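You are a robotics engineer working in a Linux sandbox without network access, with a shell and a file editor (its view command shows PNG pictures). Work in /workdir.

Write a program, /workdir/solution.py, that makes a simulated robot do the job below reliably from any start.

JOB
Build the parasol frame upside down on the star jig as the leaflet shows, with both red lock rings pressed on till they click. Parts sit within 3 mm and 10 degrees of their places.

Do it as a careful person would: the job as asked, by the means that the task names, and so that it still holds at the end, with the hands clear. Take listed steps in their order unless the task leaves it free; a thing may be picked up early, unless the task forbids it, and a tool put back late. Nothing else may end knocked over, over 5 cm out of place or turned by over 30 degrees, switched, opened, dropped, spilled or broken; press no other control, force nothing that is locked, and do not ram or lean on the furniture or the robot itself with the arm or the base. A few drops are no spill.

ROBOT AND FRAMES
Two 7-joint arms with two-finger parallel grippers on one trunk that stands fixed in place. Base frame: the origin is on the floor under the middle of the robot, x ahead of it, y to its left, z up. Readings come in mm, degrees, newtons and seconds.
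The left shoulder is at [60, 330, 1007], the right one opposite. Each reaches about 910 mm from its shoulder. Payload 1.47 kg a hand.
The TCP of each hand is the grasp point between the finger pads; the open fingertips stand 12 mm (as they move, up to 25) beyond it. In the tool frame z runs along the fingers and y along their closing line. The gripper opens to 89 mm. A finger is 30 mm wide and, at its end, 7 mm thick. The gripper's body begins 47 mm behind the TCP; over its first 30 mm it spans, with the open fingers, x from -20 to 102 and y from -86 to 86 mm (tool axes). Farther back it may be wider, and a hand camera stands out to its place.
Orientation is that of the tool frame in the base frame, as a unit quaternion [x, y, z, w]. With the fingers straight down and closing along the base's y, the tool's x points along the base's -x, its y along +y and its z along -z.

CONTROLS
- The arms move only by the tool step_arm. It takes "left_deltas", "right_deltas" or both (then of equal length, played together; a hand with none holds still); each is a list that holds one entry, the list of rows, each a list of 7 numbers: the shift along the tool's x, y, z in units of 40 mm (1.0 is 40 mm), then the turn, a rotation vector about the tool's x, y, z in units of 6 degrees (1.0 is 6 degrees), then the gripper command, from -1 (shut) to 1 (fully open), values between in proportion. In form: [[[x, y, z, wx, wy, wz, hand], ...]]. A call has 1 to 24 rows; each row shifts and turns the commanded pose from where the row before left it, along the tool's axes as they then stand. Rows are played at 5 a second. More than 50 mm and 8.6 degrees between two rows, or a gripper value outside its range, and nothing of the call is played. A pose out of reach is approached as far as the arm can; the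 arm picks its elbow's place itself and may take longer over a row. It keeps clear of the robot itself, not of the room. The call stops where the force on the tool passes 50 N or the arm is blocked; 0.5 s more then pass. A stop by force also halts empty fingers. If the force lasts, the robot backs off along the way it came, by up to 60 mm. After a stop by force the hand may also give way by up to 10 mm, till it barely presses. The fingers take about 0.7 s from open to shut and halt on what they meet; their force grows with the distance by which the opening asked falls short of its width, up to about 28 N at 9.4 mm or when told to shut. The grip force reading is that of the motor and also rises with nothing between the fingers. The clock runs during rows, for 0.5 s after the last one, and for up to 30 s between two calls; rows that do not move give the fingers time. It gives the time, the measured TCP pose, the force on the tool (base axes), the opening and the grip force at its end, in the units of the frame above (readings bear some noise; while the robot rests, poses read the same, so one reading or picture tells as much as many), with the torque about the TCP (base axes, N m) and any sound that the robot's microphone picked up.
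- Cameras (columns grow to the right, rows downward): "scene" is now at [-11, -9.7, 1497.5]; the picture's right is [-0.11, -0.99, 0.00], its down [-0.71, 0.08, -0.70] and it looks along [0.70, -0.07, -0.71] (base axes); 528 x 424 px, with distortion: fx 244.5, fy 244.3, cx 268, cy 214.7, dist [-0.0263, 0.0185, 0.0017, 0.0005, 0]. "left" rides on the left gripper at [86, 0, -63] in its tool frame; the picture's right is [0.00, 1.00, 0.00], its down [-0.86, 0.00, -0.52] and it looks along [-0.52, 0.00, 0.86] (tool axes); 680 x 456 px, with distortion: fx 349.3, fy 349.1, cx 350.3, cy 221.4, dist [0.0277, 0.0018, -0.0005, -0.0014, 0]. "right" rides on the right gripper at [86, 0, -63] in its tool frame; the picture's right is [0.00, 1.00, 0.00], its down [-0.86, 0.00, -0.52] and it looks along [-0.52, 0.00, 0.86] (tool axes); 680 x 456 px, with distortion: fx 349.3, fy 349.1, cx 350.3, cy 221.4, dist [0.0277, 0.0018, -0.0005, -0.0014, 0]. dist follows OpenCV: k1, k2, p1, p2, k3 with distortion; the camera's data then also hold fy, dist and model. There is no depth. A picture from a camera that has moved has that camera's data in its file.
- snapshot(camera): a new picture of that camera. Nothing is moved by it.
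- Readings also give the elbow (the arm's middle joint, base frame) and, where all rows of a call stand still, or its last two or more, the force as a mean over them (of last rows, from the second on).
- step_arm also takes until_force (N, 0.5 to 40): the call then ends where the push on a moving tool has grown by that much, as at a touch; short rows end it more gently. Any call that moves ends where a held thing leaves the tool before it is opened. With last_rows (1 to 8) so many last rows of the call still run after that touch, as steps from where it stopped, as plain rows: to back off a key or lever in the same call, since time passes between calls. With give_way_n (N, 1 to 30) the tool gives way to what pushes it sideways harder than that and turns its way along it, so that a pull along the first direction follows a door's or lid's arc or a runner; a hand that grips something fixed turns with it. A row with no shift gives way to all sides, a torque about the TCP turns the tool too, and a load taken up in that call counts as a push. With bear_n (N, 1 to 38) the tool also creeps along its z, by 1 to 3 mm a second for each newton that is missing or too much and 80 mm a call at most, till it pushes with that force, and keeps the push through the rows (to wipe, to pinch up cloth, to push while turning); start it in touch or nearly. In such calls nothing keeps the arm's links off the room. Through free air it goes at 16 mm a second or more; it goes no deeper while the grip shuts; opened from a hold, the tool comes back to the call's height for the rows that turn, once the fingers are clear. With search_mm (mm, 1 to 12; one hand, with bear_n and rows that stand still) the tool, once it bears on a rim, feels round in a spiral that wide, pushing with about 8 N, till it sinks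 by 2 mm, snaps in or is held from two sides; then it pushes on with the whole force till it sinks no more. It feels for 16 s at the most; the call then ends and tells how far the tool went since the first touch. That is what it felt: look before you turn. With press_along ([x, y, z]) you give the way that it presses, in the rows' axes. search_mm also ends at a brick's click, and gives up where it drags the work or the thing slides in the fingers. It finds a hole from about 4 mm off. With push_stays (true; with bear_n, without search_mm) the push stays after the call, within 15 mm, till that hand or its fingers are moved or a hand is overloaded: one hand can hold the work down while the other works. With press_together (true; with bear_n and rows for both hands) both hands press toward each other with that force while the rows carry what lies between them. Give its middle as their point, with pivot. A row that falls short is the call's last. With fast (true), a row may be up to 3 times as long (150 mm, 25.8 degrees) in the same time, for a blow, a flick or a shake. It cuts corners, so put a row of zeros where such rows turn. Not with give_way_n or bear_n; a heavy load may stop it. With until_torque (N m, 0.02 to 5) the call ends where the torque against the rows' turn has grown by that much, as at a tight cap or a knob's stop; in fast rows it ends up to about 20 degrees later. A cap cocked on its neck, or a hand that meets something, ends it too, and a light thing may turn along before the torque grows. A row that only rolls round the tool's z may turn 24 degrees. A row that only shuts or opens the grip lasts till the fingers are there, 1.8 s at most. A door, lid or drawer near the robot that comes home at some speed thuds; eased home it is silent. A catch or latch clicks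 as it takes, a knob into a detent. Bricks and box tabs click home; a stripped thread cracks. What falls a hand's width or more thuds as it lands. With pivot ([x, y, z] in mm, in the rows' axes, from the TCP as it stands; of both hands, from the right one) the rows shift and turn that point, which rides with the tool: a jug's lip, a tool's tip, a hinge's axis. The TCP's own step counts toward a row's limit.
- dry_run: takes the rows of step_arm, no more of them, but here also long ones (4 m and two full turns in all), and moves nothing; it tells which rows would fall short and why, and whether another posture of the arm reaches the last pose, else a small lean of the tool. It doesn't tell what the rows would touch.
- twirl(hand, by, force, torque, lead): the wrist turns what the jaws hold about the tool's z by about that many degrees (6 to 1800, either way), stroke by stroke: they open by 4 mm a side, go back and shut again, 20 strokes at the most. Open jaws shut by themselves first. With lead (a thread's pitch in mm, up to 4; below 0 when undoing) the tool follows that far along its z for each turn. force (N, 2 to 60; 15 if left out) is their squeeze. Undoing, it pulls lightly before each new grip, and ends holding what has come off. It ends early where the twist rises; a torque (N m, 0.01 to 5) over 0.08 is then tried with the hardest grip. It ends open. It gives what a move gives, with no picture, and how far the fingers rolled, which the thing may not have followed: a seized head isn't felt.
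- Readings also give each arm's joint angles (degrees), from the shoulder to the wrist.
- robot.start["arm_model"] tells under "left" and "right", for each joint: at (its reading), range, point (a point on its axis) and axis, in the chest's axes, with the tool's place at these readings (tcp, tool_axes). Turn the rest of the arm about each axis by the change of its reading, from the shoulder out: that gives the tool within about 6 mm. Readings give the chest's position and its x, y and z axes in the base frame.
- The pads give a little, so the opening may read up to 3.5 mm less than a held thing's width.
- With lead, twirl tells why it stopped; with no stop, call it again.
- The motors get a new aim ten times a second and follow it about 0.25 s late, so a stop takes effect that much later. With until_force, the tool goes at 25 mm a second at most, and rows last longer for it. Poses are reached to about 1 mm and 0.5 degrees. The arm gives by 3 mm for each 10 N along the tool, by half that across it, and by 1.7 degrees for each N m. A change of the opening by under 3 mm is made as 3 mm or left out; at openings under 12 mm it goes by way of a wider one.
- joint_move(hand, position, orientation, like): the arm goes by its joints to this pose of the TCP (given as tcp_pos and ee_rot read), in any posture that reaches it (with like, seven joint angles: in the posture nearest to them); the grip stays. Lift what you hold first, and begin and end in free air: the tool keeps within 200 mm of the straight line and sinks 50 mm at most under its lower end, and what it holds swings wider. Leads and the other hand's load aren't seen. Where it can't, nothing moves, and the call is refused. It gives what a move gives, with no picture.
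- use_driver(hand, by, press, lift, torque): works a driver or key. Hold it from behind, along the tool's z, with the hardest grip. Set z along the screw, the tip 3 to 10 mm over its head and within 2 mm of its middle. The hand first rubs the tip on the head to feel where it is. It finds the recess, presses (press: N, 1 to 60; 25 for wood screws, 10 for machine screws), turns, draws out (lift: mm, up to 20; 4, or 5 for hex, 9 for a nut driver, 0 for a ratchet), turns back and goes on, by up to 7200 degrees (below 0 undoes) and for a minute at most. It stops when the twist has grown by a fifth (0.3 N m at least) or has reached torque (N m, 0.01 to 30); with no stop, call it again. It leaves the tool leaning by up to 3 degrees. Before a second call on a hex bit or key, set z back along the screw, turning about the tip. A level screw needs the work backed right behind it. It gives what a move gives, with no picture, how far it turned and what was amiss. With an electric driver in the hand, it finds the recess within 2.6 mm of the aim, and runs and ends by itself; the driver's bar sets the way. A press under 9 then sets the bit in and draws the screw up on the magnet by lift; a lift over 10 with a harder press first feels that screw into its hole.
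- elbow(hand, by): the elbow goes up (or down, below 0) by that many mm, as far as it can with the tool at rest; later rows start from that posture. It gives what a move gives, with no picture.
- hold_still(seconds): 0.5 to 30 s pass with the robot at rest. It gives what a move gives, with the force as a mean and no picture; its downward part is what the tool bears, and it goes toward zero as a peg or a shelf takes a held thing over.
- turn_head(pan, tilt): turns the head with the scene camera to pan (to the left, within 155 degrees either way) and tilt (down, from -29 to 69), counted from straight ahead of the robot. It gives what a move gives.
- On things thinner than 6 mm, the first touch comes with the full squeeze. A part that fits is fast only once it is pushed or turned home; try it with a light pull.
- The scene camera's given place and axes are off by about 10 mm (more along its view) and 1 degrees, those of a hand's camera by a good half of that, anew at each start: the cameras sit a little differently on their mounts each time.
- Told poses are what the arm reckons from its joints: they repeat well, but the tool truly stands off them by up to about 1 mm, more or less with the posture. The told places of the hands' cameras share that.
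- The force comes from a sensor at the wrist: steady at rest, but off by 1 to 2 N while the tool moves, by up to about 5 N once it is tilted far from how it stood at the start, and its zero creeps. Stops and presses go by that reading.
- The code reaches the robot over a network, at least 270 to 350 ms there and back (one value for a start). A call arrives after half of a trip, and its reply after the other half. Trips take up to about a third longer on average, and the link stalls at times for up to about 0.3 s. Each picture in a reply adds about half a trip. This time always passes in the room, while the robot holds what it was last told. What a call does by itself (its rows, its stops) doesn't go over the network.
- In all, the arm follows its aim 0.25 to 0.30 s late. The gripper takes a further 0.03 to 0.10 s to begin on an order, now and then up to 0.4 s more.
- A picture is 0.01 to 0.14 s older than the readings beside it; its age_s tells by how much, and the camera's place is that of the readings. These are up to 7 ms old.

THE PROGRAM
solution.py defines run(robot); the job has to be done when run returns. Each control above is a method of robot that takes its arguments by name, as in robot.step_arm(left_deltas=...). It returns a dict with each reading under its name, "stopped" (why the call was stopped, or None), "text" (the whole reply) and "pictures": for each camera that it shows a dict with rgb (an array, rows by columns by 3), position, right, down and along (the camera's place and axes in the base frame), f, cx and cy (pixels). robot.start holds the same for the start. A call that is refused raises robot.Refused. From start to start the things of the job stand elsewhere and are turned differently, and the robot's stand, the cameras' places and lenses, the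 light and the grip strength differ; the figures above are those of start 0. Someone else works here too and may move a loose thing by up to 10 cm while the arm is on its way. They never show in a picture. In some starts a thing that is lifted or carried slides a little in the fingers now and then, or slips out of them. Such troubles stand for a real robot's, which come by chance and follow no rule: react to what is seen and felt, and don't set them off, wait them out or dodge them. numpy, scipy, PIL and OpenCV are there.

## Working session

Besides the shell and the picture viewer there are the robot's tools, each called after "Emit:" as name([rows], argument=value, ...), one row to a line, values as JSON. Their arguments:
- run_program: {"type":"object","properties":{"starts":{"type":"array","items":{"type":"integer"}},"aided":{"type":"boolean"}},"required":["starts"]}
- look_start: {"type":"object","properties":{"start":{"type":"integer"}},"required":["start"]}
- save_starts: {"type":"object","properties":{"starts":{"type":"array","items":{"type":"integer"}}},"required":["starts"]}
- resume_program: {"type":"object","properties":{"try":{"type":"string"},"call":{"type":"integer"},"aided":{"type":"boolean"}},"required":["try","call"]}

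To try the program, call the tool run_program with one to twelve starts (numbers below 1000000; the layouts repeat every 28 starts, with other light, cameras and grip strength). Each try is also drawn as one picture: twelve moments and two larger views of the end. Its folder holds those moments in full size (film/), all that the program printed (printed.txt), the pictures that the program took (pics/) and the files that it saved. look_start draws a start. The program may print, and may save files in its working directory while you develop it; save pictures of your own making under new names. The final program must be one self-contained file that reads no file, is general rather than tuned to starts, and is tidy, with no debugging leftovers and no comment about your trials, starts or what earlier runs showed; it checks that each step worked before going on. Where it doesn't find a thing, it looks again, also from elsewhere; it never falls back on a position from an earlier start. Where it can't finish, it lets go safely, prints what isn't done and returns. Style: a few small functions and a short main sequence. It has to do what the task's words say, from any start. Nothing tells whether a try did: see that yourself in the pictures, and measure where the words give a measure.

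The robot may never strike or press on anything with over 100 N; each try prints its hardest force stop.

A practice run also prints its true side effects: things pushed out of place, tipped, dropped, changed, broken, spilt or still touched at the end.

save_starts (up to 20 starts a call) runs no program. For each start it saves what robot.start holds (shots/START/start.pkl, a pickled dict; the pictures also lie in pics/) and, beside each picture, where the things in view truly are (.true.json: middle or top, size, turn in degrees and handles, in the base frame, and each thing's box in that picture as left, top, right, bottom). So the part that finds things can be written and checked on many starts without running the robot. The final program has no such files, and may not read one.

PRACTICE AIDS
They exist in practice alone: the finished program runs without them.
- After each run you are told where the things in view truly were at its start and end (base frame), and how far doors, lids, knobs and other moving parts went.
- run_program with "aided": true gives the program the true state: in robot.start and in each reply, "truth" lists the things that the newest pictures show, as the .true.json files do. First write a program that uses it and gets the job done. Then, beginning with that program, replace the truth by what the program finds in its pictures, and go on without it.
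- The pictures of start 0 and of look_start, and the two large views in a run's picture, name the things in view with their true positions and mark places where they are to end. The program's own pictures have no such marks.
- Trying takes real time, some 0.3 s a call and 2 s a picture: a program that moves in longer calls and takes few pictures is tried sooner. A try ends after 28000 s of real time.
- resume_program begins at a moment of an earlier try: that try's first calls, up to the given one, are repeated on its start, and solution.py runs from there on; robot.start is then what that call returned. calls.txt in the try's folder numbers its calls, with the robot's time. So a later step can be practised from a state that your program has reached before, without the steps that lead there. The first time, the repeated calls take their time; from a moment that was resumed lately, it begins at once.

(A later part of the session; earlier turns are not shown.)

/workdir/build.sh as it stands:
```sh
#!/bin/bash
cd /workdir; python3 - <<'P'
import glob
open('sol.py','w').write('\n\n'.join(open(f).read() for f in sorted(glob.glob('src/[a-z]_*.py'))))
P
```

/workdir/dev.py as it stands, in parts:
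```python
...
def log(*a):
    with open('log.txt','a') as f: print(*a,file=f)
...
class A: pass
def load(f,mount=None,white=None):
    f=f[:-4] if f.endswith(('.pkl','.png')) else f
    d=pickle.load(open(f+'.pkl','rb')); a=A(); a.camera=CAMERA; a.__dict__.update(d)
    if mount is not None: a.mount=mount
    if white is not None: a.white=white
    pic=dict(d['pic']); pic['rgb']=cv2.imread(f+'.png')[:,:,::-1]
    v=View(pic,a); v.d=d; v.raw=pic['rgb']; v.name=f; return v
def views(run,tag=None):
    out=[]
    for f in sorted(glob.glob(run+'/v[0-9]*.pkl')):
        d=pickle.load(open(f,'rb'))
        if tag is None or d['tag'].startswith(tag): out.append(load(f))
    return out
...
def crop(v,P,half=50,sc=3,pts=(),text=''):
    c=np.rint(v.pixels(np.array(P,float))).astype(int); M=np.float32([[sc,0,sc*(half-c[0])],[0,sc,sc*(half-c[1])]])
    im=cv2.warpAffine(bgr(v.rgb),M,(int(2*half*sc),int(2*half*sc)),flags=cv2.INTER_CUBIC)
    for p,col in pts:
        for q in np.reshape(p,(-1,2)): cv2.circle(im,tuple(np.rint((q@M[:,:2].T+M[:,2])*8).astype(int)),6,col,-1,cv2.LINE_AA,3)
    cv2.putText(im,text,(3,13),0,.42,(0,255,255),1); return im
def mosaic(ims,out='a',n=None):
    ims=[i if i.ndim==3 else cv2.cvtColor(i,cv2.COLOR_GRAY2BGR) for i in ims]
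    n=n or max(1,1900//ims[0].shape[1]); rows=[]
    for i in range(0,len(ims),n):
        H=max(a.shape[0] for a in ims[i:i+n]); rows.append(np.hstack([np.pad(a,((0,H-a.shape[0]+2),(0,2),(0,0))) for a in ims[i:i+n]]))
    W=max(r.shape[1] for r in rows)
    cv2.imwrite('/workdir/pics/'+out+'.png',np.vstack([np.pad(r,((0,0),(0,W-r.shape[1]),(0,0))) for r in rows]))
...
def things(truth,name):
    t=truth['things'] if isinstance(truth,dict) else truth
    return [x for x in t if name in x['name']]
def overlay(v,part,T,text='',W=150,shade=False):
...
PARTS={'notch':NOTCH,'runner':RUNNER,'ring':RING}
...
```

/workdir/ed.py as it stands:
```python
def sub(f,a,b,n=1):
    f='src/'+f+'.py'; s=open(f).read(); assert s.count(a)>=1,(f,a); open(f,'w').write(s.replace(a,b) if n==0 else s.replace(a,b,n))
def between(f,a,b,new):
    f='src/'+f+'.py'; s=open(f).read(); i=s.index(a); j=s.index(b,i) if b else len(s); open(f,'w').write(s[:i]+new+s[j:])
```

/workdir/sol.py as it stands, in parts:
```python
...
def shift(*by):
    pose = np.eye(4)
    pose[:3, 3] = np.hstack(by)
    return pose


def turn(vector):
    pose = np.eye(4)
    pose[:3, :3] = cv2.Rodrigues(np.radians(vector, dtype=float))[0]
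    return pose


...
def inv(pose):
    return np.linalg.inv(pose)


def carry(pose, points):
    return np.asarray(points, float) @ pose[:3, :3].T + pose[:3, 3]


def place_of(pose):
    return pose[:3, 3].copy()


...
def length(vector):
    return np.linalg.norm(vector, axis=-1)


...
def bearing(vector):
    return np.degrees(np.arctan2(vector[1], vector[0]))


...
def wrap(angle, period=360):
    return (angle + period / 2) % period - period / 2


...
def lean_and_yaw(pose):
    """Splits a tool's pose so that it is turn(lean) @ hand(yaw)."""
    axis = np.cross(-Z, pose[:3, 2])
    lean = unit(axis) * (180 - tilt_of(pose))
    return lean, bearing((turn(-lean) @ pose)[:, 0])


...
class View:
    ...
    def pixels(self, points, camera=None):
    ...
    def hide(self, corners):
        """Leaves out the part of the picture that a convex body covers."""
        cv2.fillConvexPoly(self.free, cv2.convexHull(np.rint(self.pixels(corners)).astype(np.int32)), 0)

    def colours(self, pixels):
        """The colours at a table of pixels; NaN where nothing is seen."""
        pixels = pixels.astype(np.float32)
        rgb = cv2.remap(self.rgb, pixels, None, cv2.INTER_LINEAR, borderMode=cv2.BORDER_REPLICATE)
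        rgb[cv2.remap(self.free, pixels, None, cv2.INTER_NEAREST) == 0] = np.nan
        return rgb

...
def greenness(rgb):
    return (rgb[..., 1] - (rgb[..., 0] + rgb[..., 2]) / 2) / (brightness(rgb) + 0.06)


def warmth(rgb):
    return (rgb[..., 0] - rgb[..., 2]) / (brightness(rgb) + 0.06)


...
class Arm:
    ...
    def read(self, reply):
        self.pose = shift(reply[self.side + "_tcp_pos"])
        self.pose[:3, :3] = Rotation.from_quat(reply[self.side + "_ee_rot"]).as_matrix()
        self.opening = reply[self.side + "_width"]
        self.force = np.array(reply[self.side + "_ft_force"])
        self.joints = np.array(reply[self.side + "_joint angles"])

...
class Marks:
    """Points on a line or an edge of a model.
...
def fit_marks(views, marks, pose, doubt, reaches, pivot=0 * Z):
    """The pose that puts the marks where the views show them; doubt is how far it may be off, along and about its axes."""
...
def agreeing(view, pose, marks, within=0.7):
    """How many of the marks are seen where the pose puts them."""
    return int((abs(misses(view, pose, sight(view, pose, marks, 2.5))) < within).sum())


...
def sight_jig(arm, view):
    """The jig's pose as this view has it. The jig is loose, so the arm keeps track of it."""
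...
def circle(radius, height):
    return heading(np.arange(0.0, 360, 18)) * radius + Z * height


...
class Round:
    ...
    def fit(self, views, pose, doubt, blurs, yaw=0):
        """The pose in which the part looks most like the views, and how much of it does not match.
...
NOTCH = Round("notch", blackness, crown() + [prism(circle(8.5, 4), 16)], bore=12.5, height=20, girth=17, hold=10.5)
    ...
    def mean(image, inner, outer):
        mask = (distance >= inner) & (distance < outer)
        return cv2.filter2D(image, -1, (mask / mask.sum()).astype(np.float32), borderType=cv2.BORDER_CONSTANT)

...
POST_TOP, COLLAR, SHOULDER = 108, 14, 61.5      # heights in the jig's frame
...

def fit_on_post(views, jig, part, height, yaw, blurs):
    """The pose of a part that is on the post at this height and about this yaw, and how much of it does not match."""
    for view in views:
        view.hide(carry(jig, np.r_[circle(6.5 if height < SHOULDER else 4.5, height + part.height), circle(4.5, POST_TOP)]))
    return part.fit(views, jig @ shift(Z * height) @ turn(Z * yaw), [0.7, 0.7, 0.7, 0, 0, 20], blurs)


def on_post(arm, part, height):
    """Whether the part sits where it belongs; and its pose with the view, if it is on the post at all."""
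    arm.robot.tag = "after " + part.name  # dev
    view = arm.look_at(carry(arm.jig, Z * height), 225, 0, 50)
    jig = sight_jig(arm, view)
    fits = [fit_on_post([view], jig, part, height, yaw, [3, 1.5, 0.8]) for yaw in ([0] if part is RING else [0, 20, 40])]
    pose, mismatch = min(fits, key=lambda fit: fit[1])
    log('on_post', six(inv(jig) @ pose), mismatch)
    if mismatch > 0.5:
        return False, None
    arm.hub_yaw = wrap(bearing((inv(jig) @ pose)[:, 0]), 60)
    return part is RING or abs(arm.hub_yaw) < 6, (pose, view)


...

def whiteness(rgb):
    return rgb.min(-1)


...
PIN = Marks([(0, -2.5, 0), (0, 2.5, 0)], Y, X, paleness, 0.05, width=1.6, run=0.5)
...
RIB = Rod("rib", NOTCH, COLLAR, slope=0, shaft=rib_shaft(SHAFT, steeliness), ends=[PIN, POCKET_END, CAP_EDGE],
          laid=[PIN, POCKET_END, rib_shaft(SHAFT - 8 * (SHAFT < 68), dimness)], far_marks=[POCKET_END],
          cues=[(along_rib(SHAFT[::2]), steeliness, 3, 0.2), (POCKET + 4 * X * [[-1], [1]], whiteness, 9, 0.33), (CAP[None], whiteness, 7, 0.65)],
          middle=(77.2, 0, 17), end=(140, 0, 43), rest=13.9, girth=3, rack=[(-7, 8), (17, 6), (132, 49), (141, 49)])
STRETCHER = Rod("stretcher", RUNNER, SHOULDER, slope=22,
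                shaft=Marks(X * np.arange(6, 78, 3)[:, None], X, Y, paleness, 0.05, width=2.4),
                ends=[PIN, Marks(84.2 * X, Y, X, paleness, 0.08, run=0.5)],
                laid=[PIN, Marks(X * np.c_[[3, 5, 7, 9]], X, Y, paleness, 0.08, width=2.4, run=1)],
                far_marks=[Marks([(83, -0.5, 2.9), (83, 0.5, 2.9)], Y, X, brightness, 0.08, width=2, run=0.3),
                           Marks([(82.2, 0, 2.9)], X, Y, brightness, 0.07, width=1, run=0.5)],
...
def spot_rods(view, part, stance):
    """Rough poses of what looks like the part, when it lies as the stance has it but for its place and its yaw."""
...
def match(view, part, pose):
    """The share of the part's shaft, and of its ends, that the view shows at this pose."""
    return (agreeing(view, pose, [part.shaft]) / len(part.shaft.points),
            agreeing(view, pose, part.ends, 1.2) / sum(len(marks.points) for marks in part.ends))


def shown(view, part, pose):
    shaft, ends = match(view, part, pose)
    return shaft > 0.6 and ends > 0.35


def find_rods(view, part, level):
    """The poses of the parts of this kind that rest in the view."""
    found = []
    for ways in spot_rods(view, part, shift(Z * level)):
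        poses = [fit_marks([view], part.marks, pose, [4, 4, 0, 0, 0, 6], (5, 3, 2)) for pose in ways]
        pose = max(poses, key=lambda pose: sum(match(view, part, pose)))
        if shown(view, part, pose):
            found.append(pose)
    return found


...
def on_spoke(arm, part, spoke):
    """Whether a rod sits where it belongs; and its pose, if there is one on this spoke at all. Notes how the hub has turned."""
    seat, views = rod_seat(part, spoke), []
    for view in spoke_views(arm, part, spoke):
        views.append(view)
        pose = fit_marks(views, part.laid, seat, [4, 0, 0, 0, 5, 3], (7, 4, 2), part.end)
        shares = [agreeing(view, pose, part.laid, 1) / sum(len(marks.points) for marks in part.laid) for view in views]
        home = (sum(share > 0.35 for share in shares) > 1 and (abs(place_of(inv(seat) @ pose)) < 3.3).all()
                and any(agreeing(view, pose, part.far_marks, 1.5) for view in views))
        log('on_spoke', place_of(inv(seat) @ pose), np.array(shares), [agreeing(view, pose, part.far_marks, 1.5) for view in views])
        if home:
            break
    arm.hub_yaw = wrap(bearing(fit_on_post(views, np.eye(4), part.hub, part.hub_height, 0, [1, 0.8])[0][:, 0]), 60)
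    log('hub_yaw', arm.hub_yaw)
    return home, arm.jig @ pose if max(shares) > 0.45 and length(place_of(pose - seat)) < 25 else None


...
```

View /workdir/pics/a.png

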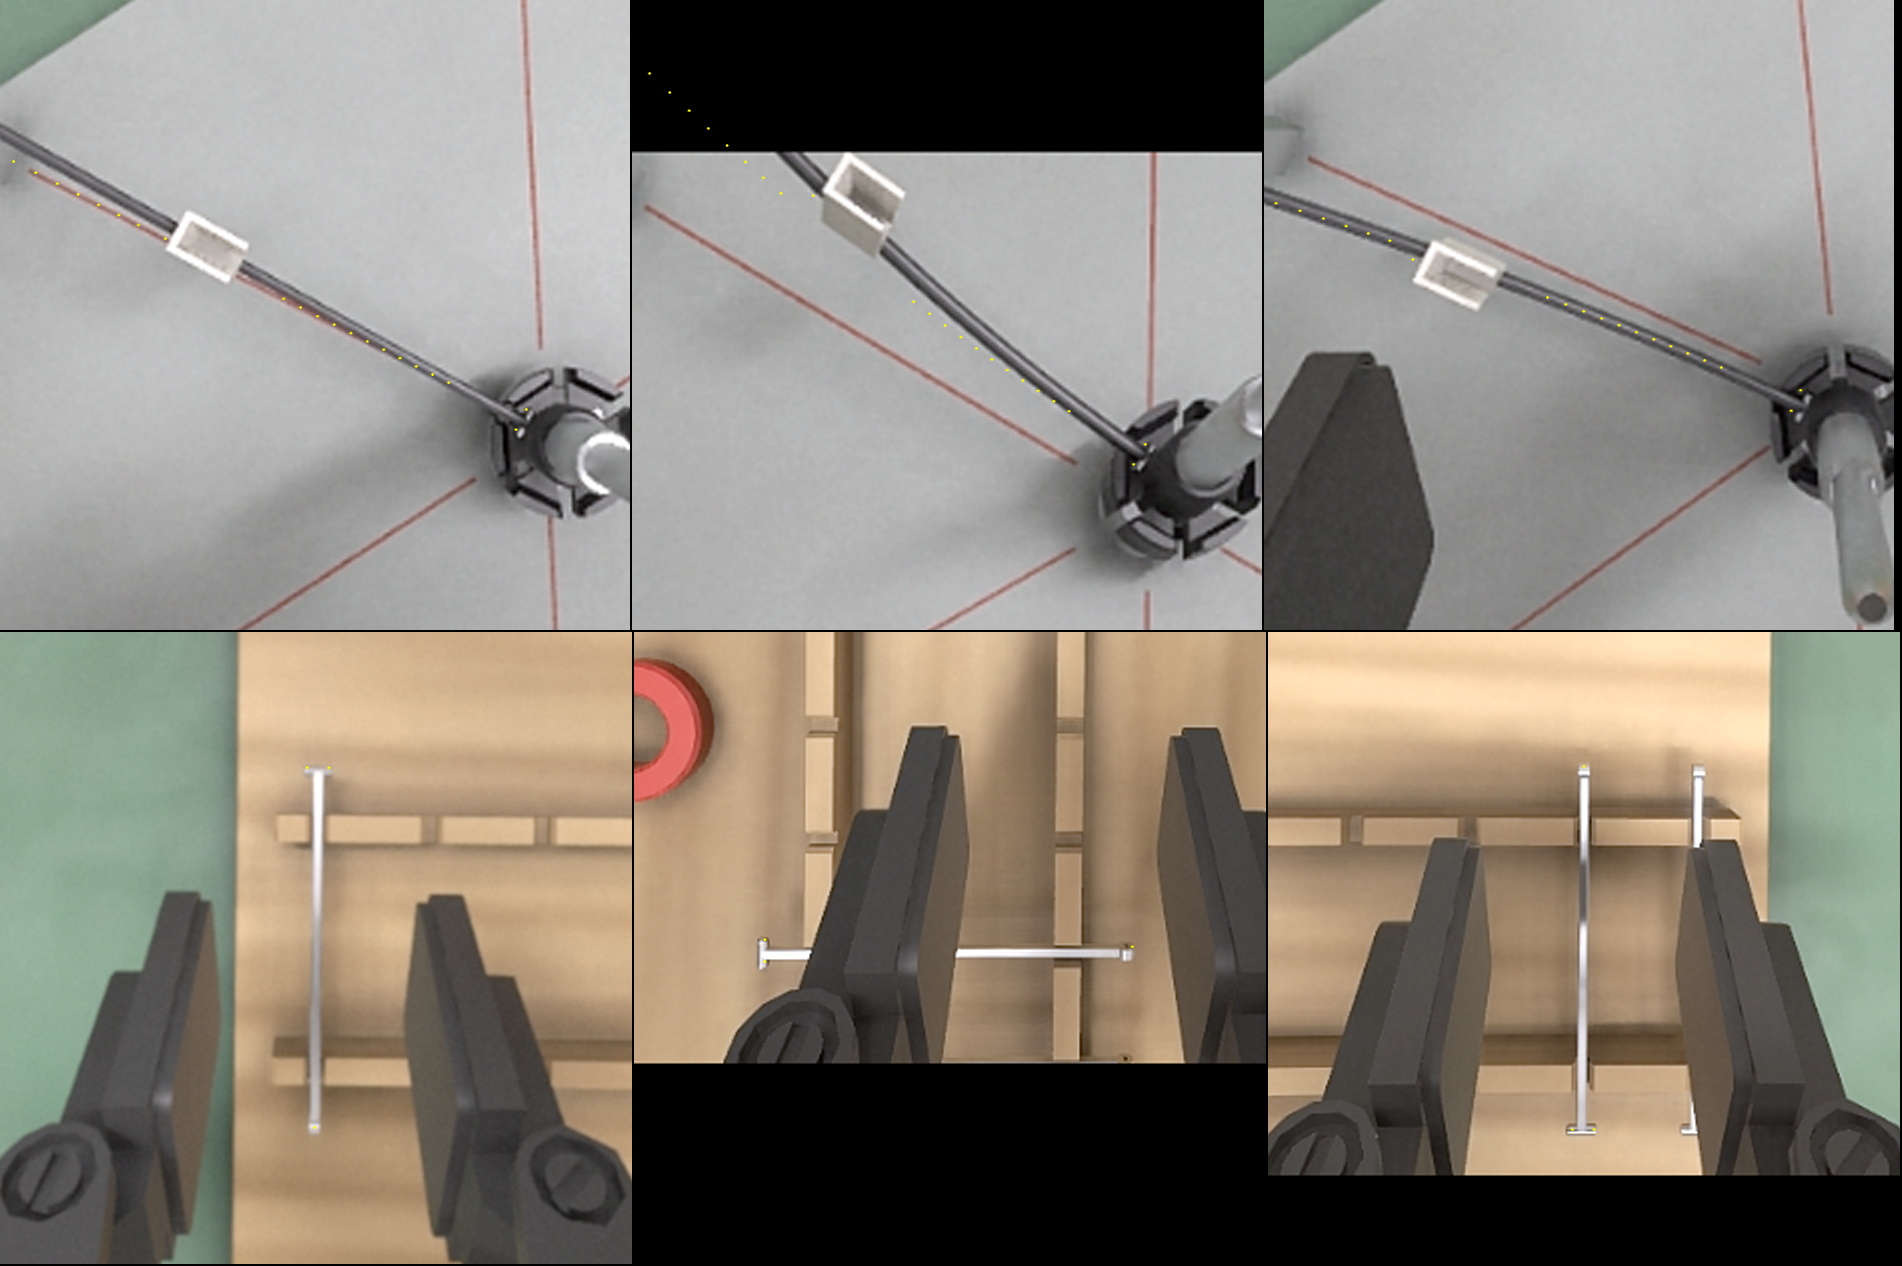

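```bash
cd /workdir && cat > t_post.py <<'P'
from dev import *
sol.log=lambda *x:0
ims=[]
for run in sorted(glob.glob('runs/051*')+glob.glob('runs/044*')):
    for v in views(run,'after notch')[:1]+views(run,'after runner')[:1]:
        part=PARTS[v.d['tag'].split()[1]]; h=COLLAR if part is NOTCH else SHOULDER
        a=A(); a.jig=v.d['jig']; jig=sight_jig(a,v)
        fits=[fit_on_post([v],jig,part,h,y,[3,1.5,.8]) for y in (0,20,40)]; pose,m=min(fits,key=lambda f:f[1])
        t=things(v.d['truth'],part.name)[0]; j=things(v.d['truth'],'jig')[0]
        y=wrap(bearing((inv(jig)@pose)[:,0]),60); ty=wrap(t['yaw']-j['yaw'],60)
        print(run[5:],part.name,place_of(inv(jig)@pose),round(y,1),ty,round(float(m),2))
        if abs(y-ty)>3: ims+=[overlay(v,part,pose,run[5:]+f' {y:.0f} {ty}',W=300),overlay(v,part,pose,W=300,shade=2),crop(v,place_of(pose),50,3)]
mosaic(ims,n=6)
P
python3 t_post.py
```

```text
044_start53 notch [ 0.72 -0.2  14.07] 0.4 0.0 0.12
044_start53 runner [ 0.45  0.04 61.05] -0.3 0.0 0.19
044_start71 notch [ 0.38 -0.42 14.03] 0.4 0.0 0.12
044_start71 runner [ 0.9   0.01 61.19] -0.4 0.0 0.19
044_start75 notch [ 0.53 -0.53 13.9 ] 0.8 1.0 0.1
044_start75 runner [ 0.72  0.14 61.43] 0.1 0.0 0.21
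044_start76 notch [ 0.75 -0.27 13.92] 0.1 0.0 0.12
044_start76 runner [ 0.49  0.12 61.33] 0.1 0.0 0.19
051_start105 notch [ 0.73 -0.36 13.82] 0.7 0.0 0.12
051_start105 runner [ 0.72  0.11 61.5 ] -0.1 -1.0 0.2
051_start57 notch [ 0.5   0.05 13.61] 0.1 0.0 0.1
051_start57 runner [ 0.4   0.24 61.52] -0.1 0.0 0.17
051_start61 notch [ 1.05  0.88 13.62] -6.5 0.0 0.23
051_start61 runner [ 0.65  0.44 61.24] 1.7 2.0 0.21
051_start62 notch [-0.07  0.3  13.94] 2.4 1.0 0.13
051_start62 runner [ 0.51  0.15 61.12] 0.0 0.0 0.21
051_start63 notch [ 0.55 -0.08 14.17] 1.5 1.0 0.12
051_start63 runner [ 0.93 -0.02 61.45] 0.0 0.0 0.2
051_start64 notch [ 0.66 -0.1  13.9 ] 2.0 1.0 0.14
051_start64 runner [ 0.58  0.27 61.45] 0.2 0.0 0.22
051_start69 notch [ 1.3   1.32 13.53] -6.9 0.0 0.23
051_start69 runner [ 0.83 -0.27 61.18] -0.1 0.0 0.2
051_start74 notch [-0.04 -0.17 14.16] 0.8 0.0 0.14
051_start74 runner [ 0.39  0.23 61.46] -0.1 0.0 0.18
051_start79 notch [ 0.12 -0.23 14.03] 0.6 0.0 0.12
051_start79 runner [ 0.68  0.56 61.32] 1.3 2.0 0.2
051_start80 notch [ 0.75 -0.39 13.96] 0.2 0.0 0.08
051_start80 runner [ 0.82  0.16 61.39] 0.1 0.0 0.2
051_start82 notch [ 0.32 -0.33 14.26] 0.8 0.0 0.12
051_start82 runner [ 0.87  0.   61.56] -0.5 -1.0 0.22
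051_start83 notch [ 0.31 -0.34 13.79] 0.3 0.0 0.12
051_start83 runner [ 0.36  0.22 61.14] -0.2 0.0 0.21
```

View /workdir/pics/a.png

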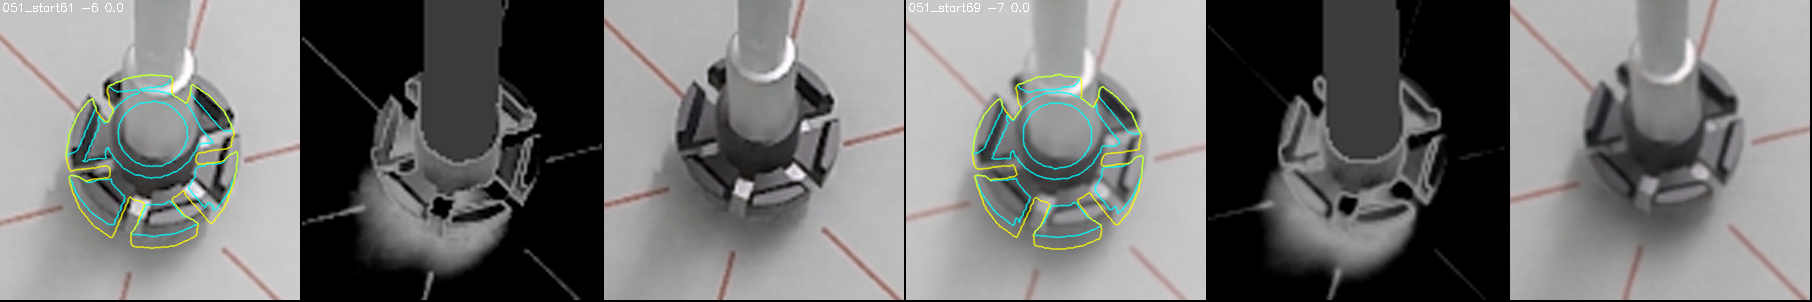

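```bash
cd /workdir && cat > t_post.py <<'P'
from dev import *
sol.log=lambda *x:0
D=[[.7,.7,.7,0,0,20],[0,0,0,0,0,20],[.1,.1,.1,0,0,20]]
def fop(views, jig, part, height, yaw, blurs,d):
    for view in views:
        view.hide(carry(jig, np.r_[circle(6.5 if height < SHOULDER else 4.5, height + part.height), circle(4.5, POST_TOP)]))
    return part.fit(views, jig @ shift(Z * height) @ turn(Z * yaw), d, blurs)
E={'notch':[],'runner':[]}
for run in sorted(glob.glob('runs/051*')+glob.glob('runs/044*')+glob.glob('runs/050*')):
    for v in views(run,'after notch')[-1:]+views(run,'after runner')[-1:]:
        part=PARTS[v.d['tag'].split()[1]]; h=COLLAR if part is NOTCH else SHOULDER
        ts=things(v.d['truth'],part.name); j=things(v.d['truth'],'jig')[0]
        if not ts or length(np.array(ts[0]['centre'][:2])-j['centre'][:2])>5: continue
        a=A(); a.jig=v.d['jig']; jig=sight_jig(a,v); t=ts[0]; ty=wrap(t['yaw']-j['yaw'],60); row=[]
        for d in D:
          for bl in ([3,1.5,.8],[1,.6]):
            pose,m=min([fop([v],jig,part,h,y,bl,d) for y in (0,20,40)],key=lambda f:f[1])
            row+=[wrap(bearing((inv(jig)@pose)[:,0])-ty,60),m]
        E[part.name].append(row)
for k,e in E.items():
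    e=np.array(e); print(k,len(e)); print(' rms',np.sqrt((e[:,::2]**2).mean(0)),'max',abs(e[:,::2]).max(0),'mis',e[:,1::2].max(0))
P
python3 t_post.py
```

```text
notch 19
 rms [2.11 0.48 0.67 0.73 0.65 0.67] max [6.64 0.84 1.21 1.41 1.29 1.24] mis [0.23 0.24 0.26 0.26 0.25 0.25]
runner 19
 rms [0.33 0.32 0.39 0.46 0.35 0.39] max [0.86 0.81 0.81 1.08 0.74 1.04] mis [0.22 0.22 0.23 0.23 0.22 0.22]
```

```bash
cd /workdir && cat > t_pin.py <<'P'
from dev import *
sol.log=lambda *x:0
def coolness(rgb): return -warmth(rgb)
def bluish(rgb): return np.log((rgb[...,2]+.1)/(rgb[...,0]+.1))
V={}
for name,sh,l1,l2 in (('pale',paleness,.05,.08),('cool',coolness,.05,.08),('blue',bluish,.05,.08),('cool2',coolness,.03,.06)):
    V[name]=[Marks(X*np.arange(6,78,3)[:,None],X,Y,sh,l1,width=2.4),Marks([(0,-2.5,0),(0,2.5,0)],Y,X,sh,l1,width=1.6,run=.5),Marks(84.2*X,Y,X,sh,l2,run=.5)]
R={k:[] for k in V}
for run in sorted(glob.glob('runs/051*')+glob.glob('runs/044*')+glob.glob('runs/040*')):
    for tag in ('pre stretcher',):
      for v in views(run,tag):
        ts=things(v.d['truth'],'silver'); t=min(ts,key=lambda t:length(np.array(t['centre'])-place_of(v.tool)))
        S=shift(t['centre'])@turn(Z*t['yaw'])@shift(-42,0,0); S[2,3]=v.d['jig'][2,3]+STRETCHER.rest
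        if abs(wrap(lean_and_yaw(v.tool)[1]-t['yaw'],180))>30: continue
        for k,m in V.items():
            P=fit_marks([v],m,S,[4,4,0,0,0,3],(7,4,2)); W=fit_marks([v],m,S@shift(84,0,0)@turn(Z*180),[4,4,0,0,0,3],(7,4,2))
            R[k].append([*place_of(inv(S)@P)[:2],agreeing(v,P,m[:1])/24,agreeing(v,P,m[1:2],1.2),agreeing(v,P,m[2:],1.2),agreeing(v,W,m[1:2],1.2),agreeing(v,W,m[2:],1.2)])
for k,r in R.items():
    r=np.array(r); print(k,len(r),'x',r[:,0].mean().round(2),r[:,0].std().round(2),abs(r[:,0]).max().round(1),'y',r[:,1].std().round(2),'shaft min',r[:,2].min().round(2),'pin',np.bincount(r[:,3].astype(int),minlength=3),'end',np.bincount(r[:,4].astype(int)),'ends<2:',(r[:,3]+r[:,4]<2).sum(),'wrong way pin',np.bincount(r[:,5].astype(int)),'wrong>=2',(r[:,5]+r[:,6]>=2).sum())
P
python3 t_pin.py
```

```text
pale 129 x -0.31 0.73 2.3 y 0.62 shaft min 1.0 pin [  0   0 129] end [ 10 119] ends<2: 0 wrong way pin [129] wrong>=2 0
cool 129 x -0.2 0.74 2.1 y 0.62 shaft min 1.0 pin [  0   0 129] end [  0 129] ends<2: 0 wrong way pin [129] wrong>=2 0
blue 129 x -0.19 0.74 2.1 y 0.62 shaft min 1.0 pin [  0   0 129] end [  0 129] ends<2: 0 wrong way pin [129] wrong>=2 0
cool2 129 x -0.2 0.74 2.1 y 0.62 shaft min 1.0 pin [  0   0 129] end [  0 129] ends<2: 0 wrong way pin [128   1] wrong>=2 1
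```

```bash
cd /workdir && cat > t_farrod.py <<'P'
from dev import *
sol.log=lambda *x:0
import multiprocessing as mp
def one(f):
    v=load(f); part=RIB if 'rib' in v.d['tag'] else STRETCHER; J=v.d['jig']
    ts=[t for t in things(v.d['truth'],'silver' if part is STRETCHER else 'curved rib') if 'holder' not in t['name'] and length(np.array(t['centre'])-place_of(J))>130]
    rods=[p for p in find_rods(v,part,J[2,3]+part.rest) if length(place_of(p-J))>100]; bad=[]; hit=0
    for p in rods:
        c=carry(p,part.middle); t=min(ts,key=lambda t:length(np.array(t['centre'])-c)) if ts else None
        if t is None or length((np.array(t['centre'])-c)[:2])>4 or abs(wrap(t['yaw']-bearing(p[:,0])))>4: bad.append((p,match(v,part,p),None if t is None else ((np.array(t['centre'])-c)[:2].round(),round(wrap(t['yaw']-bearing(p[:,0]))))))
        else: hit+=1
    return f,part.name,len(ts),hit,bad
if __name__=='__main__':
    fs=[f for r in sys.argv[2:] for f in sorted(glob.glob('runs/'+r+'*/v[0-9]*.pkl')) if pickle.load(open(f,'rb'))['tag']=='find '+sys.argv[1]]
    with mp.Pool(2) as p: out=p.map(one,fs)
    print(len(out),'true',sum(o[2] for o in out),'hit',sum(o[3] for o in out),'views without hit',[o[0][5:-4] for o in out if o[2] and not o[3]]); ims=[]
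    for f,n,nt,h,bad in out:
        for p,m,e in bad:
            print(f,nt,h,np.round(m,2),e); v=load(f); part=RIB if n=='rib' else STRETCHER
            ims.append(crop(v,carry(p,part.middle),78,3,[(v.pixels(carry(p,k.points)),(0,0,255)) for k in part.marks],f[5:]))
    if ims: mosaic(ims[:8],n=4)
P
export OMP_NUM_THREADS=1 OPENBLAS_NUM_THREADS=1; time python3 t_farrod.py stretcher 051 044
```

```text
116 true 439 hit 436 views without hit ['051_start61/v141', '051_start61/v144']
runs/051_start61/v113.pkl 5 4 [1. 1.] (array([-0.,  0.]), -180)
runs/051_start61/v141.pkl 1 0 [1. 1.] (array([-1.,  1.]), -180)
runs/051_start61/v144.pkl 1 0 [1. 1.] (array([-1.,  1.]), -180)
runs/051_start82/v087.pkl 5 5 [0.67 0.67] (array([-26.,   8.]), -90)
runs/051_start82/v101.pkl 3 3 [0.67 0.67] (array([-22., -44.]), -90)
runs/051_start82/v111.pkl 2 2 [0.92 0.67] (array([-15.,  -1.]), 0)
real	1m0.578s
user	1m50.891s
sys	0m1.204s
```

View /workdir/pics/a.png

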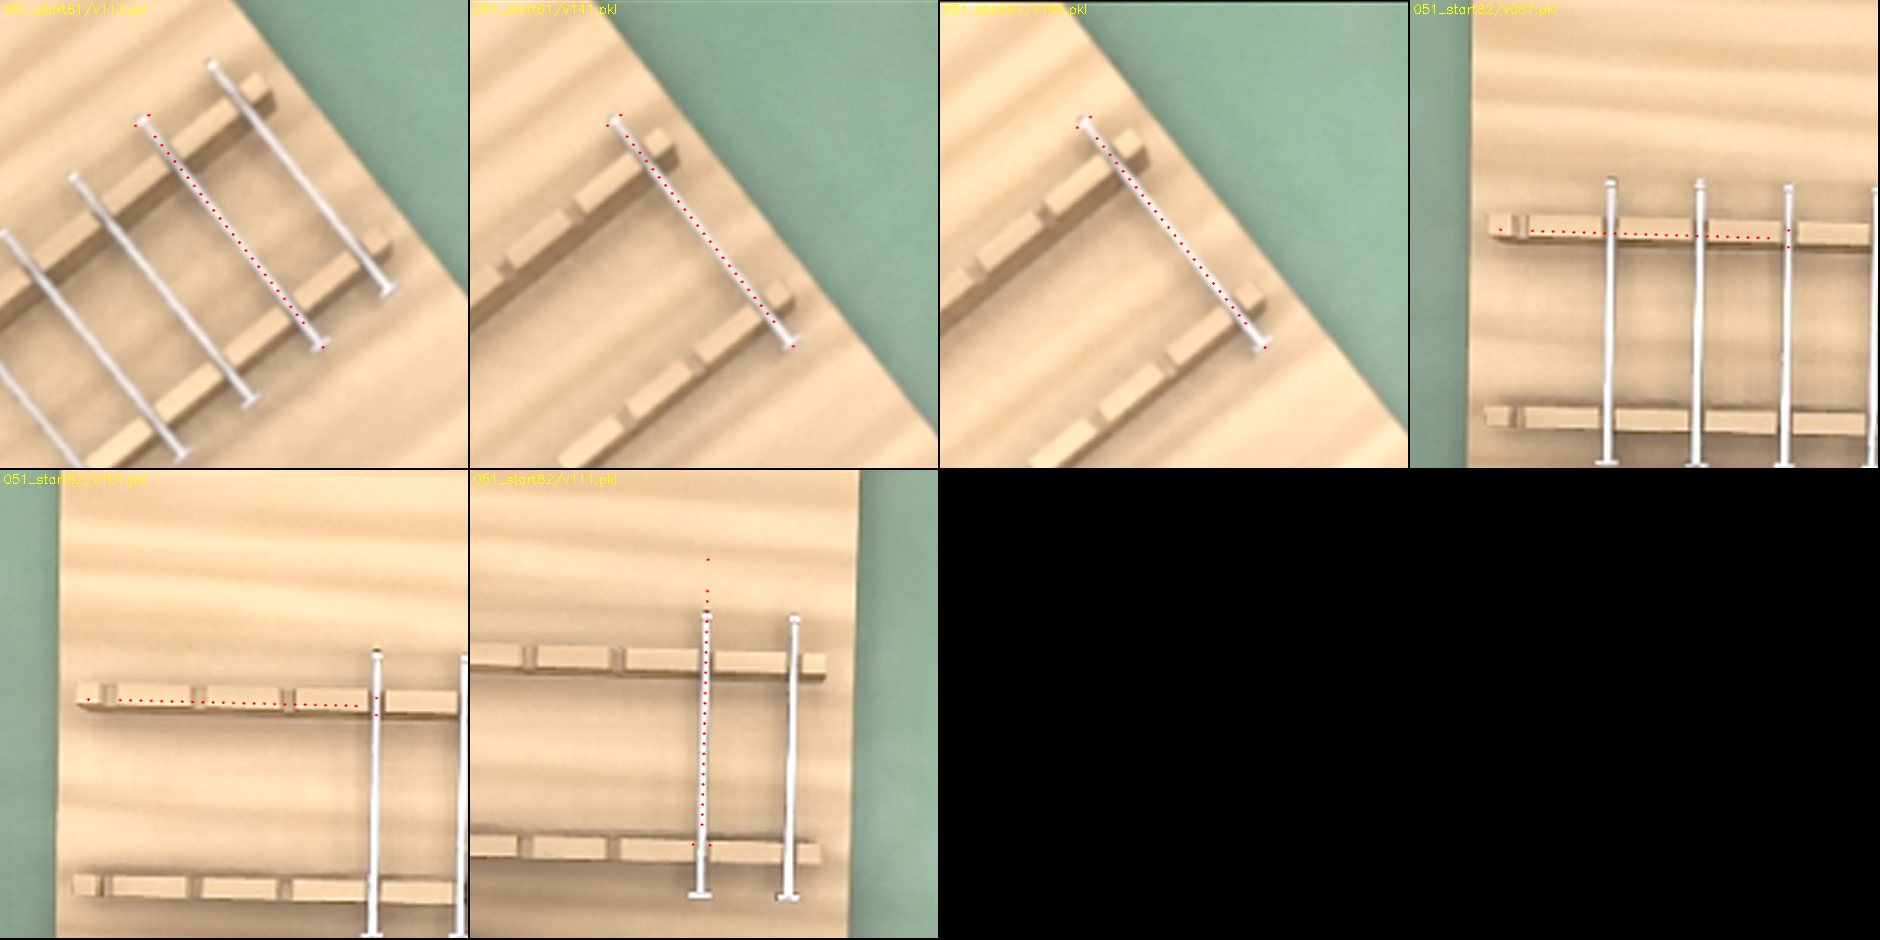

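```bash
cd /workdir && python3 - <<'P'
from ed import *
sub('d_rods','''def whiteness(rgb):
''','''def greyness(rgb):
    """High on what has no colour, however brightly wood is lit."""
    return -abs(warmth(rgb)) - abs(greenness(rgb))


def whiteness(rgb):
''')
sub('d_rods','''                shaft=Marks(X * np.arange(6, 78, 3)[:, None], X, Y, paleness, 0.05, width=2.4),
                ends=[PIN, Marks(84.2 * X, Y, X, paleness, 0.08, run=0.5)],''','''                shaft=Marks(X * np.arange(6, 78, 3)[:, None], X, Y, greyness, 0.05, width=2.4),
                ends=[Marks(PIN.points, Y, X, greyness, 0.04, width=1.6, run=0.5), Marks(84.2 * X, Y, X, greyness, 0.07, run=0.5)],''')
sub('d_rods','''        pose = max(poses, key=lambda pose: sum(match(view, part, pose)))
''','''        pose = max(poses, key=lambda pose: np.nan_to_num(greyness(view.colours(view.pixels(carry(pose, [PIN.points])))), nan=-0.25).sum())
''')
sub('c_take',"fit_on_post([view], jig, part, height, yaw, [3, 1.5, 0.8])","fit_on_post([view], jig, part, height, yaw)")
sub('c_take',"def fit_on_post(views, jig, part, height, yaw, blurs):","def fit_on_post(views, jig, part, height, yaw):")
sub('c_take',"[0.7, 0.7, 0.7, 0, 0, 20], blurs)","[0.3, 0.3, 0.3, 0, 0, 20], [1, 0.7])")
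sub('e_rods',"part.hub_height, 0, [1, 0.8])","part.hub_height, 0)")
P
./build.sh; export OMP_NUM_THREADS=1 OPENBLAS_NUM_THREADS=1; time python3 t_farrod.py stretcher 051 044 040 034
```

```text
177 true 685 hit 679 views without hit ['034_start18/v108']
runs/051_start62/v081.pkl 6 6 [0.88 0.67] (array([-20.,   2.]), 0)
runs/051_start64/v080.pkl 6 6 [0.92 0.67] (array([14.,  0.]), -180)
runs/051_start64/v080.pkl 6 6 [0.92 0.67] (array([-17.,  -2.]), 0)
runs/051_start64/v094.pkl 4 4 [0.83 0.67] (array([21.,  1.]), -180)
runs/051_start69/v078.pkl 6 6 [0.88 0.67] (array([-20.,   3.]), 0)
runs/051_start74/v100.pkl 5 5 [0.83 0.67] (array([20., -2.]), -179)
runs/051_start79/v079.pkl 6 6 [0.92 0.67] (array([16., -1.]), -180)
runs/051_start82/v080.pkl 6 6 [0.92 1.  ] (array([16.,  2.]), -179)
runs/051_start82/v087.pkl 5 5 [0.96 0.67] (array([-11.,  -1.]), 0)
runs/051_start82/v087.pkl 5 5 [0.79 0.67] (array([-26.,   8.]), -90)
runs/051_start82/v087.pkl 5 5 [0.92 0.67] (array([-15.,  -1.]), 0)
runs/051_start82/v094.pkl 4 4 [0.96 0.67] (array([-11.,  -0.]), 0)
runs/051_start82/v101.pkl 3 3 [0.67 0.67] (array([-22., -44.]), -90)
runs/051_start82/v111.pkl 2 2 [0.92 0.67] (array([-15.,  -1.]), 0)
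runs/044_start75/v077.pkl 6 6 [0.88 0.67] (array([-20.,  -1.]), 0)
runs/040_start35/v083.pkl 5 5 [0.92 0.67] (array([16.,  0.]), 180)
runs/040_start35/v104.pkl 2 2 [0.83 0.67] (array([23.,  0.]), 180)
runs/040_start44/v068.pkl 6 6 [0.83 0.67] (array([23.,  1.]), 180)
runs/034_start27/v068.pkl 6 6 [0.79 0.67] (array([23.,  5.]), -180)
runs/034_start27/v097.pkl 3 3 [0.79 0.67] (array([23.,  6.]), -180)
real	1m41.221s
user	2m51.766s
sys	0m1.633s
```

```bash
cd /workdir && python3 - <<'P'
from ed import *
sub('d_rods','''        if shown(view, part, pose):
            found.append(pose)
''','''        gaps = [length(carry(pose, part.shaft.points)[:, None] - carry(other, part.shaft.points)).min() for other in found]
        if shown(view, part, pose) and min(gaps, default=99) > 12:
            found.append(pose)
''')
sub('d_rods','"""The poses of the parts of this kind that rest in the view."""','"""The poses of the parts of this kind that rest in the view, each clear of the others."""')
P
./build.sh; export OMP_NUM_THREADS=1 OPENBLAS_NUM_THREADS=1; python3 t_farrod.py stretcher 051 044 040 034;  python3 t_farrod.py rib 051 044; sed -i "s/for name,sh,l1,l2 in (.*/for name,sh,l1,l2 in (('grey',greyness,.04,.07),):/" t_pin.py; python3 t_pin.py
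```

```text
177 true 685 hit 679 views without hit ['034_start18/v108']
118 true 444 hit 417 views without hit ['051_start61/v048', '051_start61/v055', '051_start61/v056', '051_start61/v064', '051_start61/v065', '051_start61/v073', '051_start61/v074']
runs/051_start61/v005.pkl 6 2 [1.  0.6] (array([-4., -0.]), 0)
runs/051_start61/v041.pkl 5 1 [1.  0.4] (array([-4., -0.]), 0)
runs/051_start61/v048.pkl 4 0 [1.  0.6] (array([-4., -0.]), 0)
grey 129 x -0.19 0.74 2.1 y 0.62 shaft min 1.0 pin [  0   0 129] end [  0 129] ends<2: 0 wrong way pin [129] wrong>=2 0
```

```bash
cd /workdir && grep "^pre\|find rib\|^cal" runs/051_start61/log.txt | sed -n 1,32p | cut -c1-120; python3 - <<'P'
from dev import *
ims=[]
for n in (5,48,55,64):
    v=load(f'runs/051_start61/v{n:03d}'); J=v.d['jig']
    ts=[t for t in things(v.d['truth'],'curved rib') if 'holder' not in t['name'] and length(np.array(t['centre'])-place_of(J))>130]
    Ss=[shift(t['centre'][:2],J[2,3]+RIB.rest)@turn(Z*t['yaw'])@shift(-77.2,0,0) for t in ts]
    print(n,place_of(v.camera),len(spot_rods(v,RIB,shift(Z*(J[2,3]+RIB.rest)))),[np.round(match(v,RIB,S),2) for S in Ss])
    ims.append(crop(v,ts[0]['centre'],115,2,[(v.pixels(carry(Ss[0],k.points)),(0,0,255)) for k in RIB.marks]))
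mosaic(ims,n=4)
P
```

```text
cal [-1.33  2.08  4.82 -0.04 -0.04 -0.46] 762 105 [447.27  35.11 745.79] [ 0.19 -0.17  0.35]
#16 look v005 left find rib
pre [ 0.16  0.71  0.    0.    0.   -0.42] 0.11310283
pre [-0.1  -0.32 -0.   -0.    0.    5.41] 0.31970614
pre [-0.97  0.35 -0.   -0.   -0.    5.75] 0.2995178
pre [ 0.06 -1.39  0.    0.    0.    3.73] 0.284548
pre [ 0.09  0.31  0.    0.   -0.    4.54] 0.32995674
pre [-1.79  0.5  -0.   -0.    0.    5.24] 0.2255632
#169 look v034 left find rib
pre [-2.17  0.48  0.    0.    0.    0.11] (1.0, 1.0)
#199 look v041 left find rib
pre [-2.5  -0.02  0.    0.    0.    0.01] (1.0, 1.0)
#231 look v048 left find rib
pre [-2.68 -0.01  0.    0.    0.    0.07] (1.0, 1.0)
#262 look v055 left find rib
#264 look v056 left find rib
#266 look v057 left find rib
pre [-1.08  0.51  0.    0.    0.    0.15] (1.0, 1.0)
#296 look v064 left find rib
#298 look v065 left find rib
#300 look v066 left find rib
pre [-1.13  0.25  0.    0.    0.    0.15] (1.0, 1.0)
#329 look v073 left find rib
#331 look v074 left find rib
#333 look v075 left find rib
pre [-1.13  0.34  0.    0.    0.    0.04] (1.0, 1.0)
pre [-0.47  0.29  0.    0.    0.    0.83] 0.041312788
cal [-1.1   1.79  1.13 -0.53  0.46 -0.66] 672 114 [446.67  35.45 745.45] [ 0.23  0.18 -0.26]
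pre [-0.56  0.03  0.    0.    0.   -0.3 ] 0.10853701
pre [-1.5   0.67  0.    0.    0.    0.02] (1.0, 1.0)
pre [-1.49  0.7   0.    0.    0.    0.04] (1.0, 1.0)
pre [-1.55  0.74  0.    0.    0.    0.01] (1.0, 1.0)
5 [ 418.18  356.58 1070.59] 3 [array([1., 0.]), array([1., 0.]), array([1., 0.]), array([0.96, 0.  ]), array([0.84, 0.  ]), array([0.68, 0.  ])]
48 [ 418.5   355.91 1071.  ] 2 [array([1., 0.]), array([0.96, 0.  ]), array([0.84, 0.  ]), array([0.68, 0.  ])]
55 [ 419.08  356.6  1070.5 ] 1 [array([1., 0.]), array([0.84, 0.  ]), array([0.68, 0.  ])]
64 [ 419.69  356.38 1071.09] 1 [array([1., 0.]), array([0.88, 0.  ])]
```

View /workdir/pics/a.png

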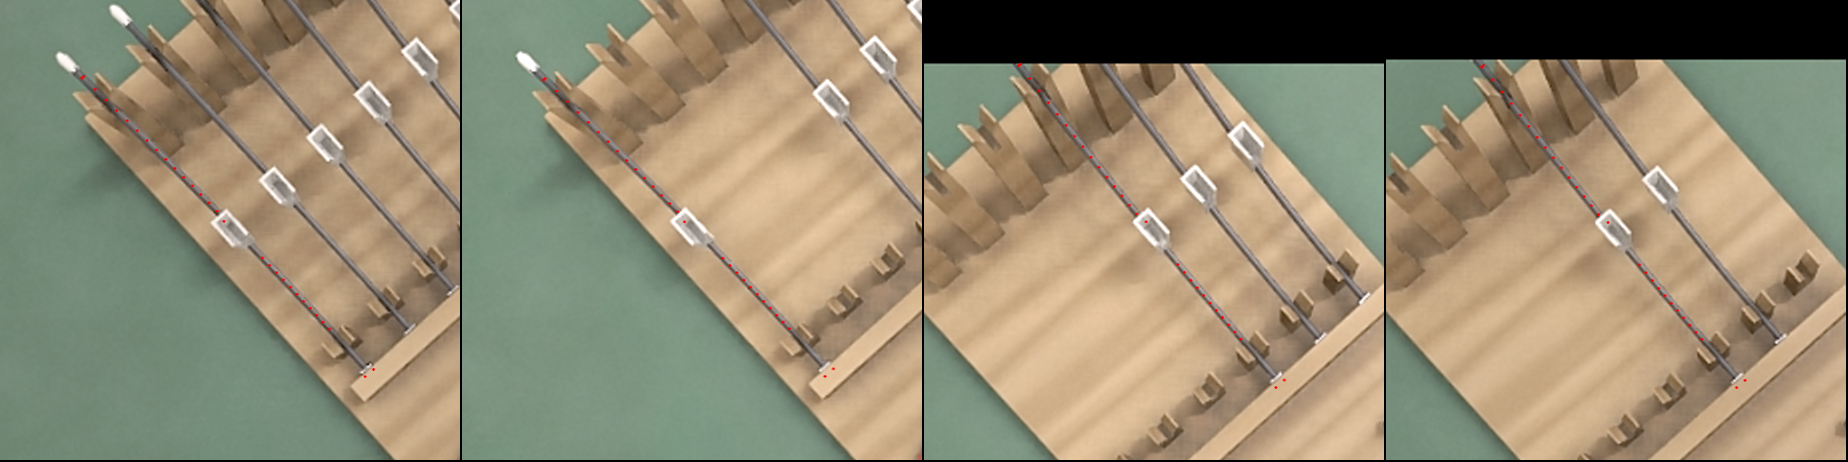

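```bash
cd /workdir && python3 - <<'P'
import glob,re,collections,numpy as np
C=collections.Counter(); 
for run in sorted(glob.glob('runs/03[0-9]*')+glob.glob('runs/04*')+glob.glob('runs/051*')):
    try: L=open(run+'/log.txt').read().split('\n')
    except: continue
    plan=None; sp=[]
    for l in L:
        if l.startswith('plan'):
            n=[float(x) for x in re.findall(r'-?\d+\.?\d*(?:e-?\d+)?',l)]; plan=n
        if l.startswith('on_spoke'): sp.append(l)
        if l.startswith('RES rib') and plan and len(plan)==12:
            n=[float(x) for x in re.findall(r'-?\d+\.?\d*',l.split('hubs')[0])]
            C[(round(-plan[10]),abs(plan[9])>1)]+=1
            if n[-1]>1 or len(sp)>3: print(run[5:],l[:70],plan[9:],len(sp))
        if l.startswith('RES'): sp=[]
print(sorted(C.items()))
from dev import *
for v in views('runs/051_start74')[19:60]:
    t=[t for t in things(v.d['truth'],'curved rib') if 'holder' not in t['name'] and abs(t['yaw']+31)<5]
    if t: print(v.name[-4:],v.d['tag'],t[0]['tilt'],end='; ')
ims=[]
for n in (19,21,17):
    v=load(f'runs/051_start74/v{n:03d}'); J=v.d['jig']
    for k in (0,1): ims.append(crop(v,carry(J@turn(Z*60*k),[142,0,62]),40,4))
mosaic(ims,n=6)
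P
```

```text
034_start23 RES rib 4 [83.8  0.1 46.7] [765.0, 820.0] 0 0 hubs [-1] [0.0, -2.0, 0.0] 5
051_start74 RES rib 1 [81.9 -3.1 51.9] [766.0, 831.0] -2 4 hubs [1] [-4.36, -25.98, -2.53] 12
[((2, False), 157), ((2, True), 4), ((8, True), 2), ((14, False), 3), ((20, True), 1), ((26, False), 4), ((26, True), 1)]
```

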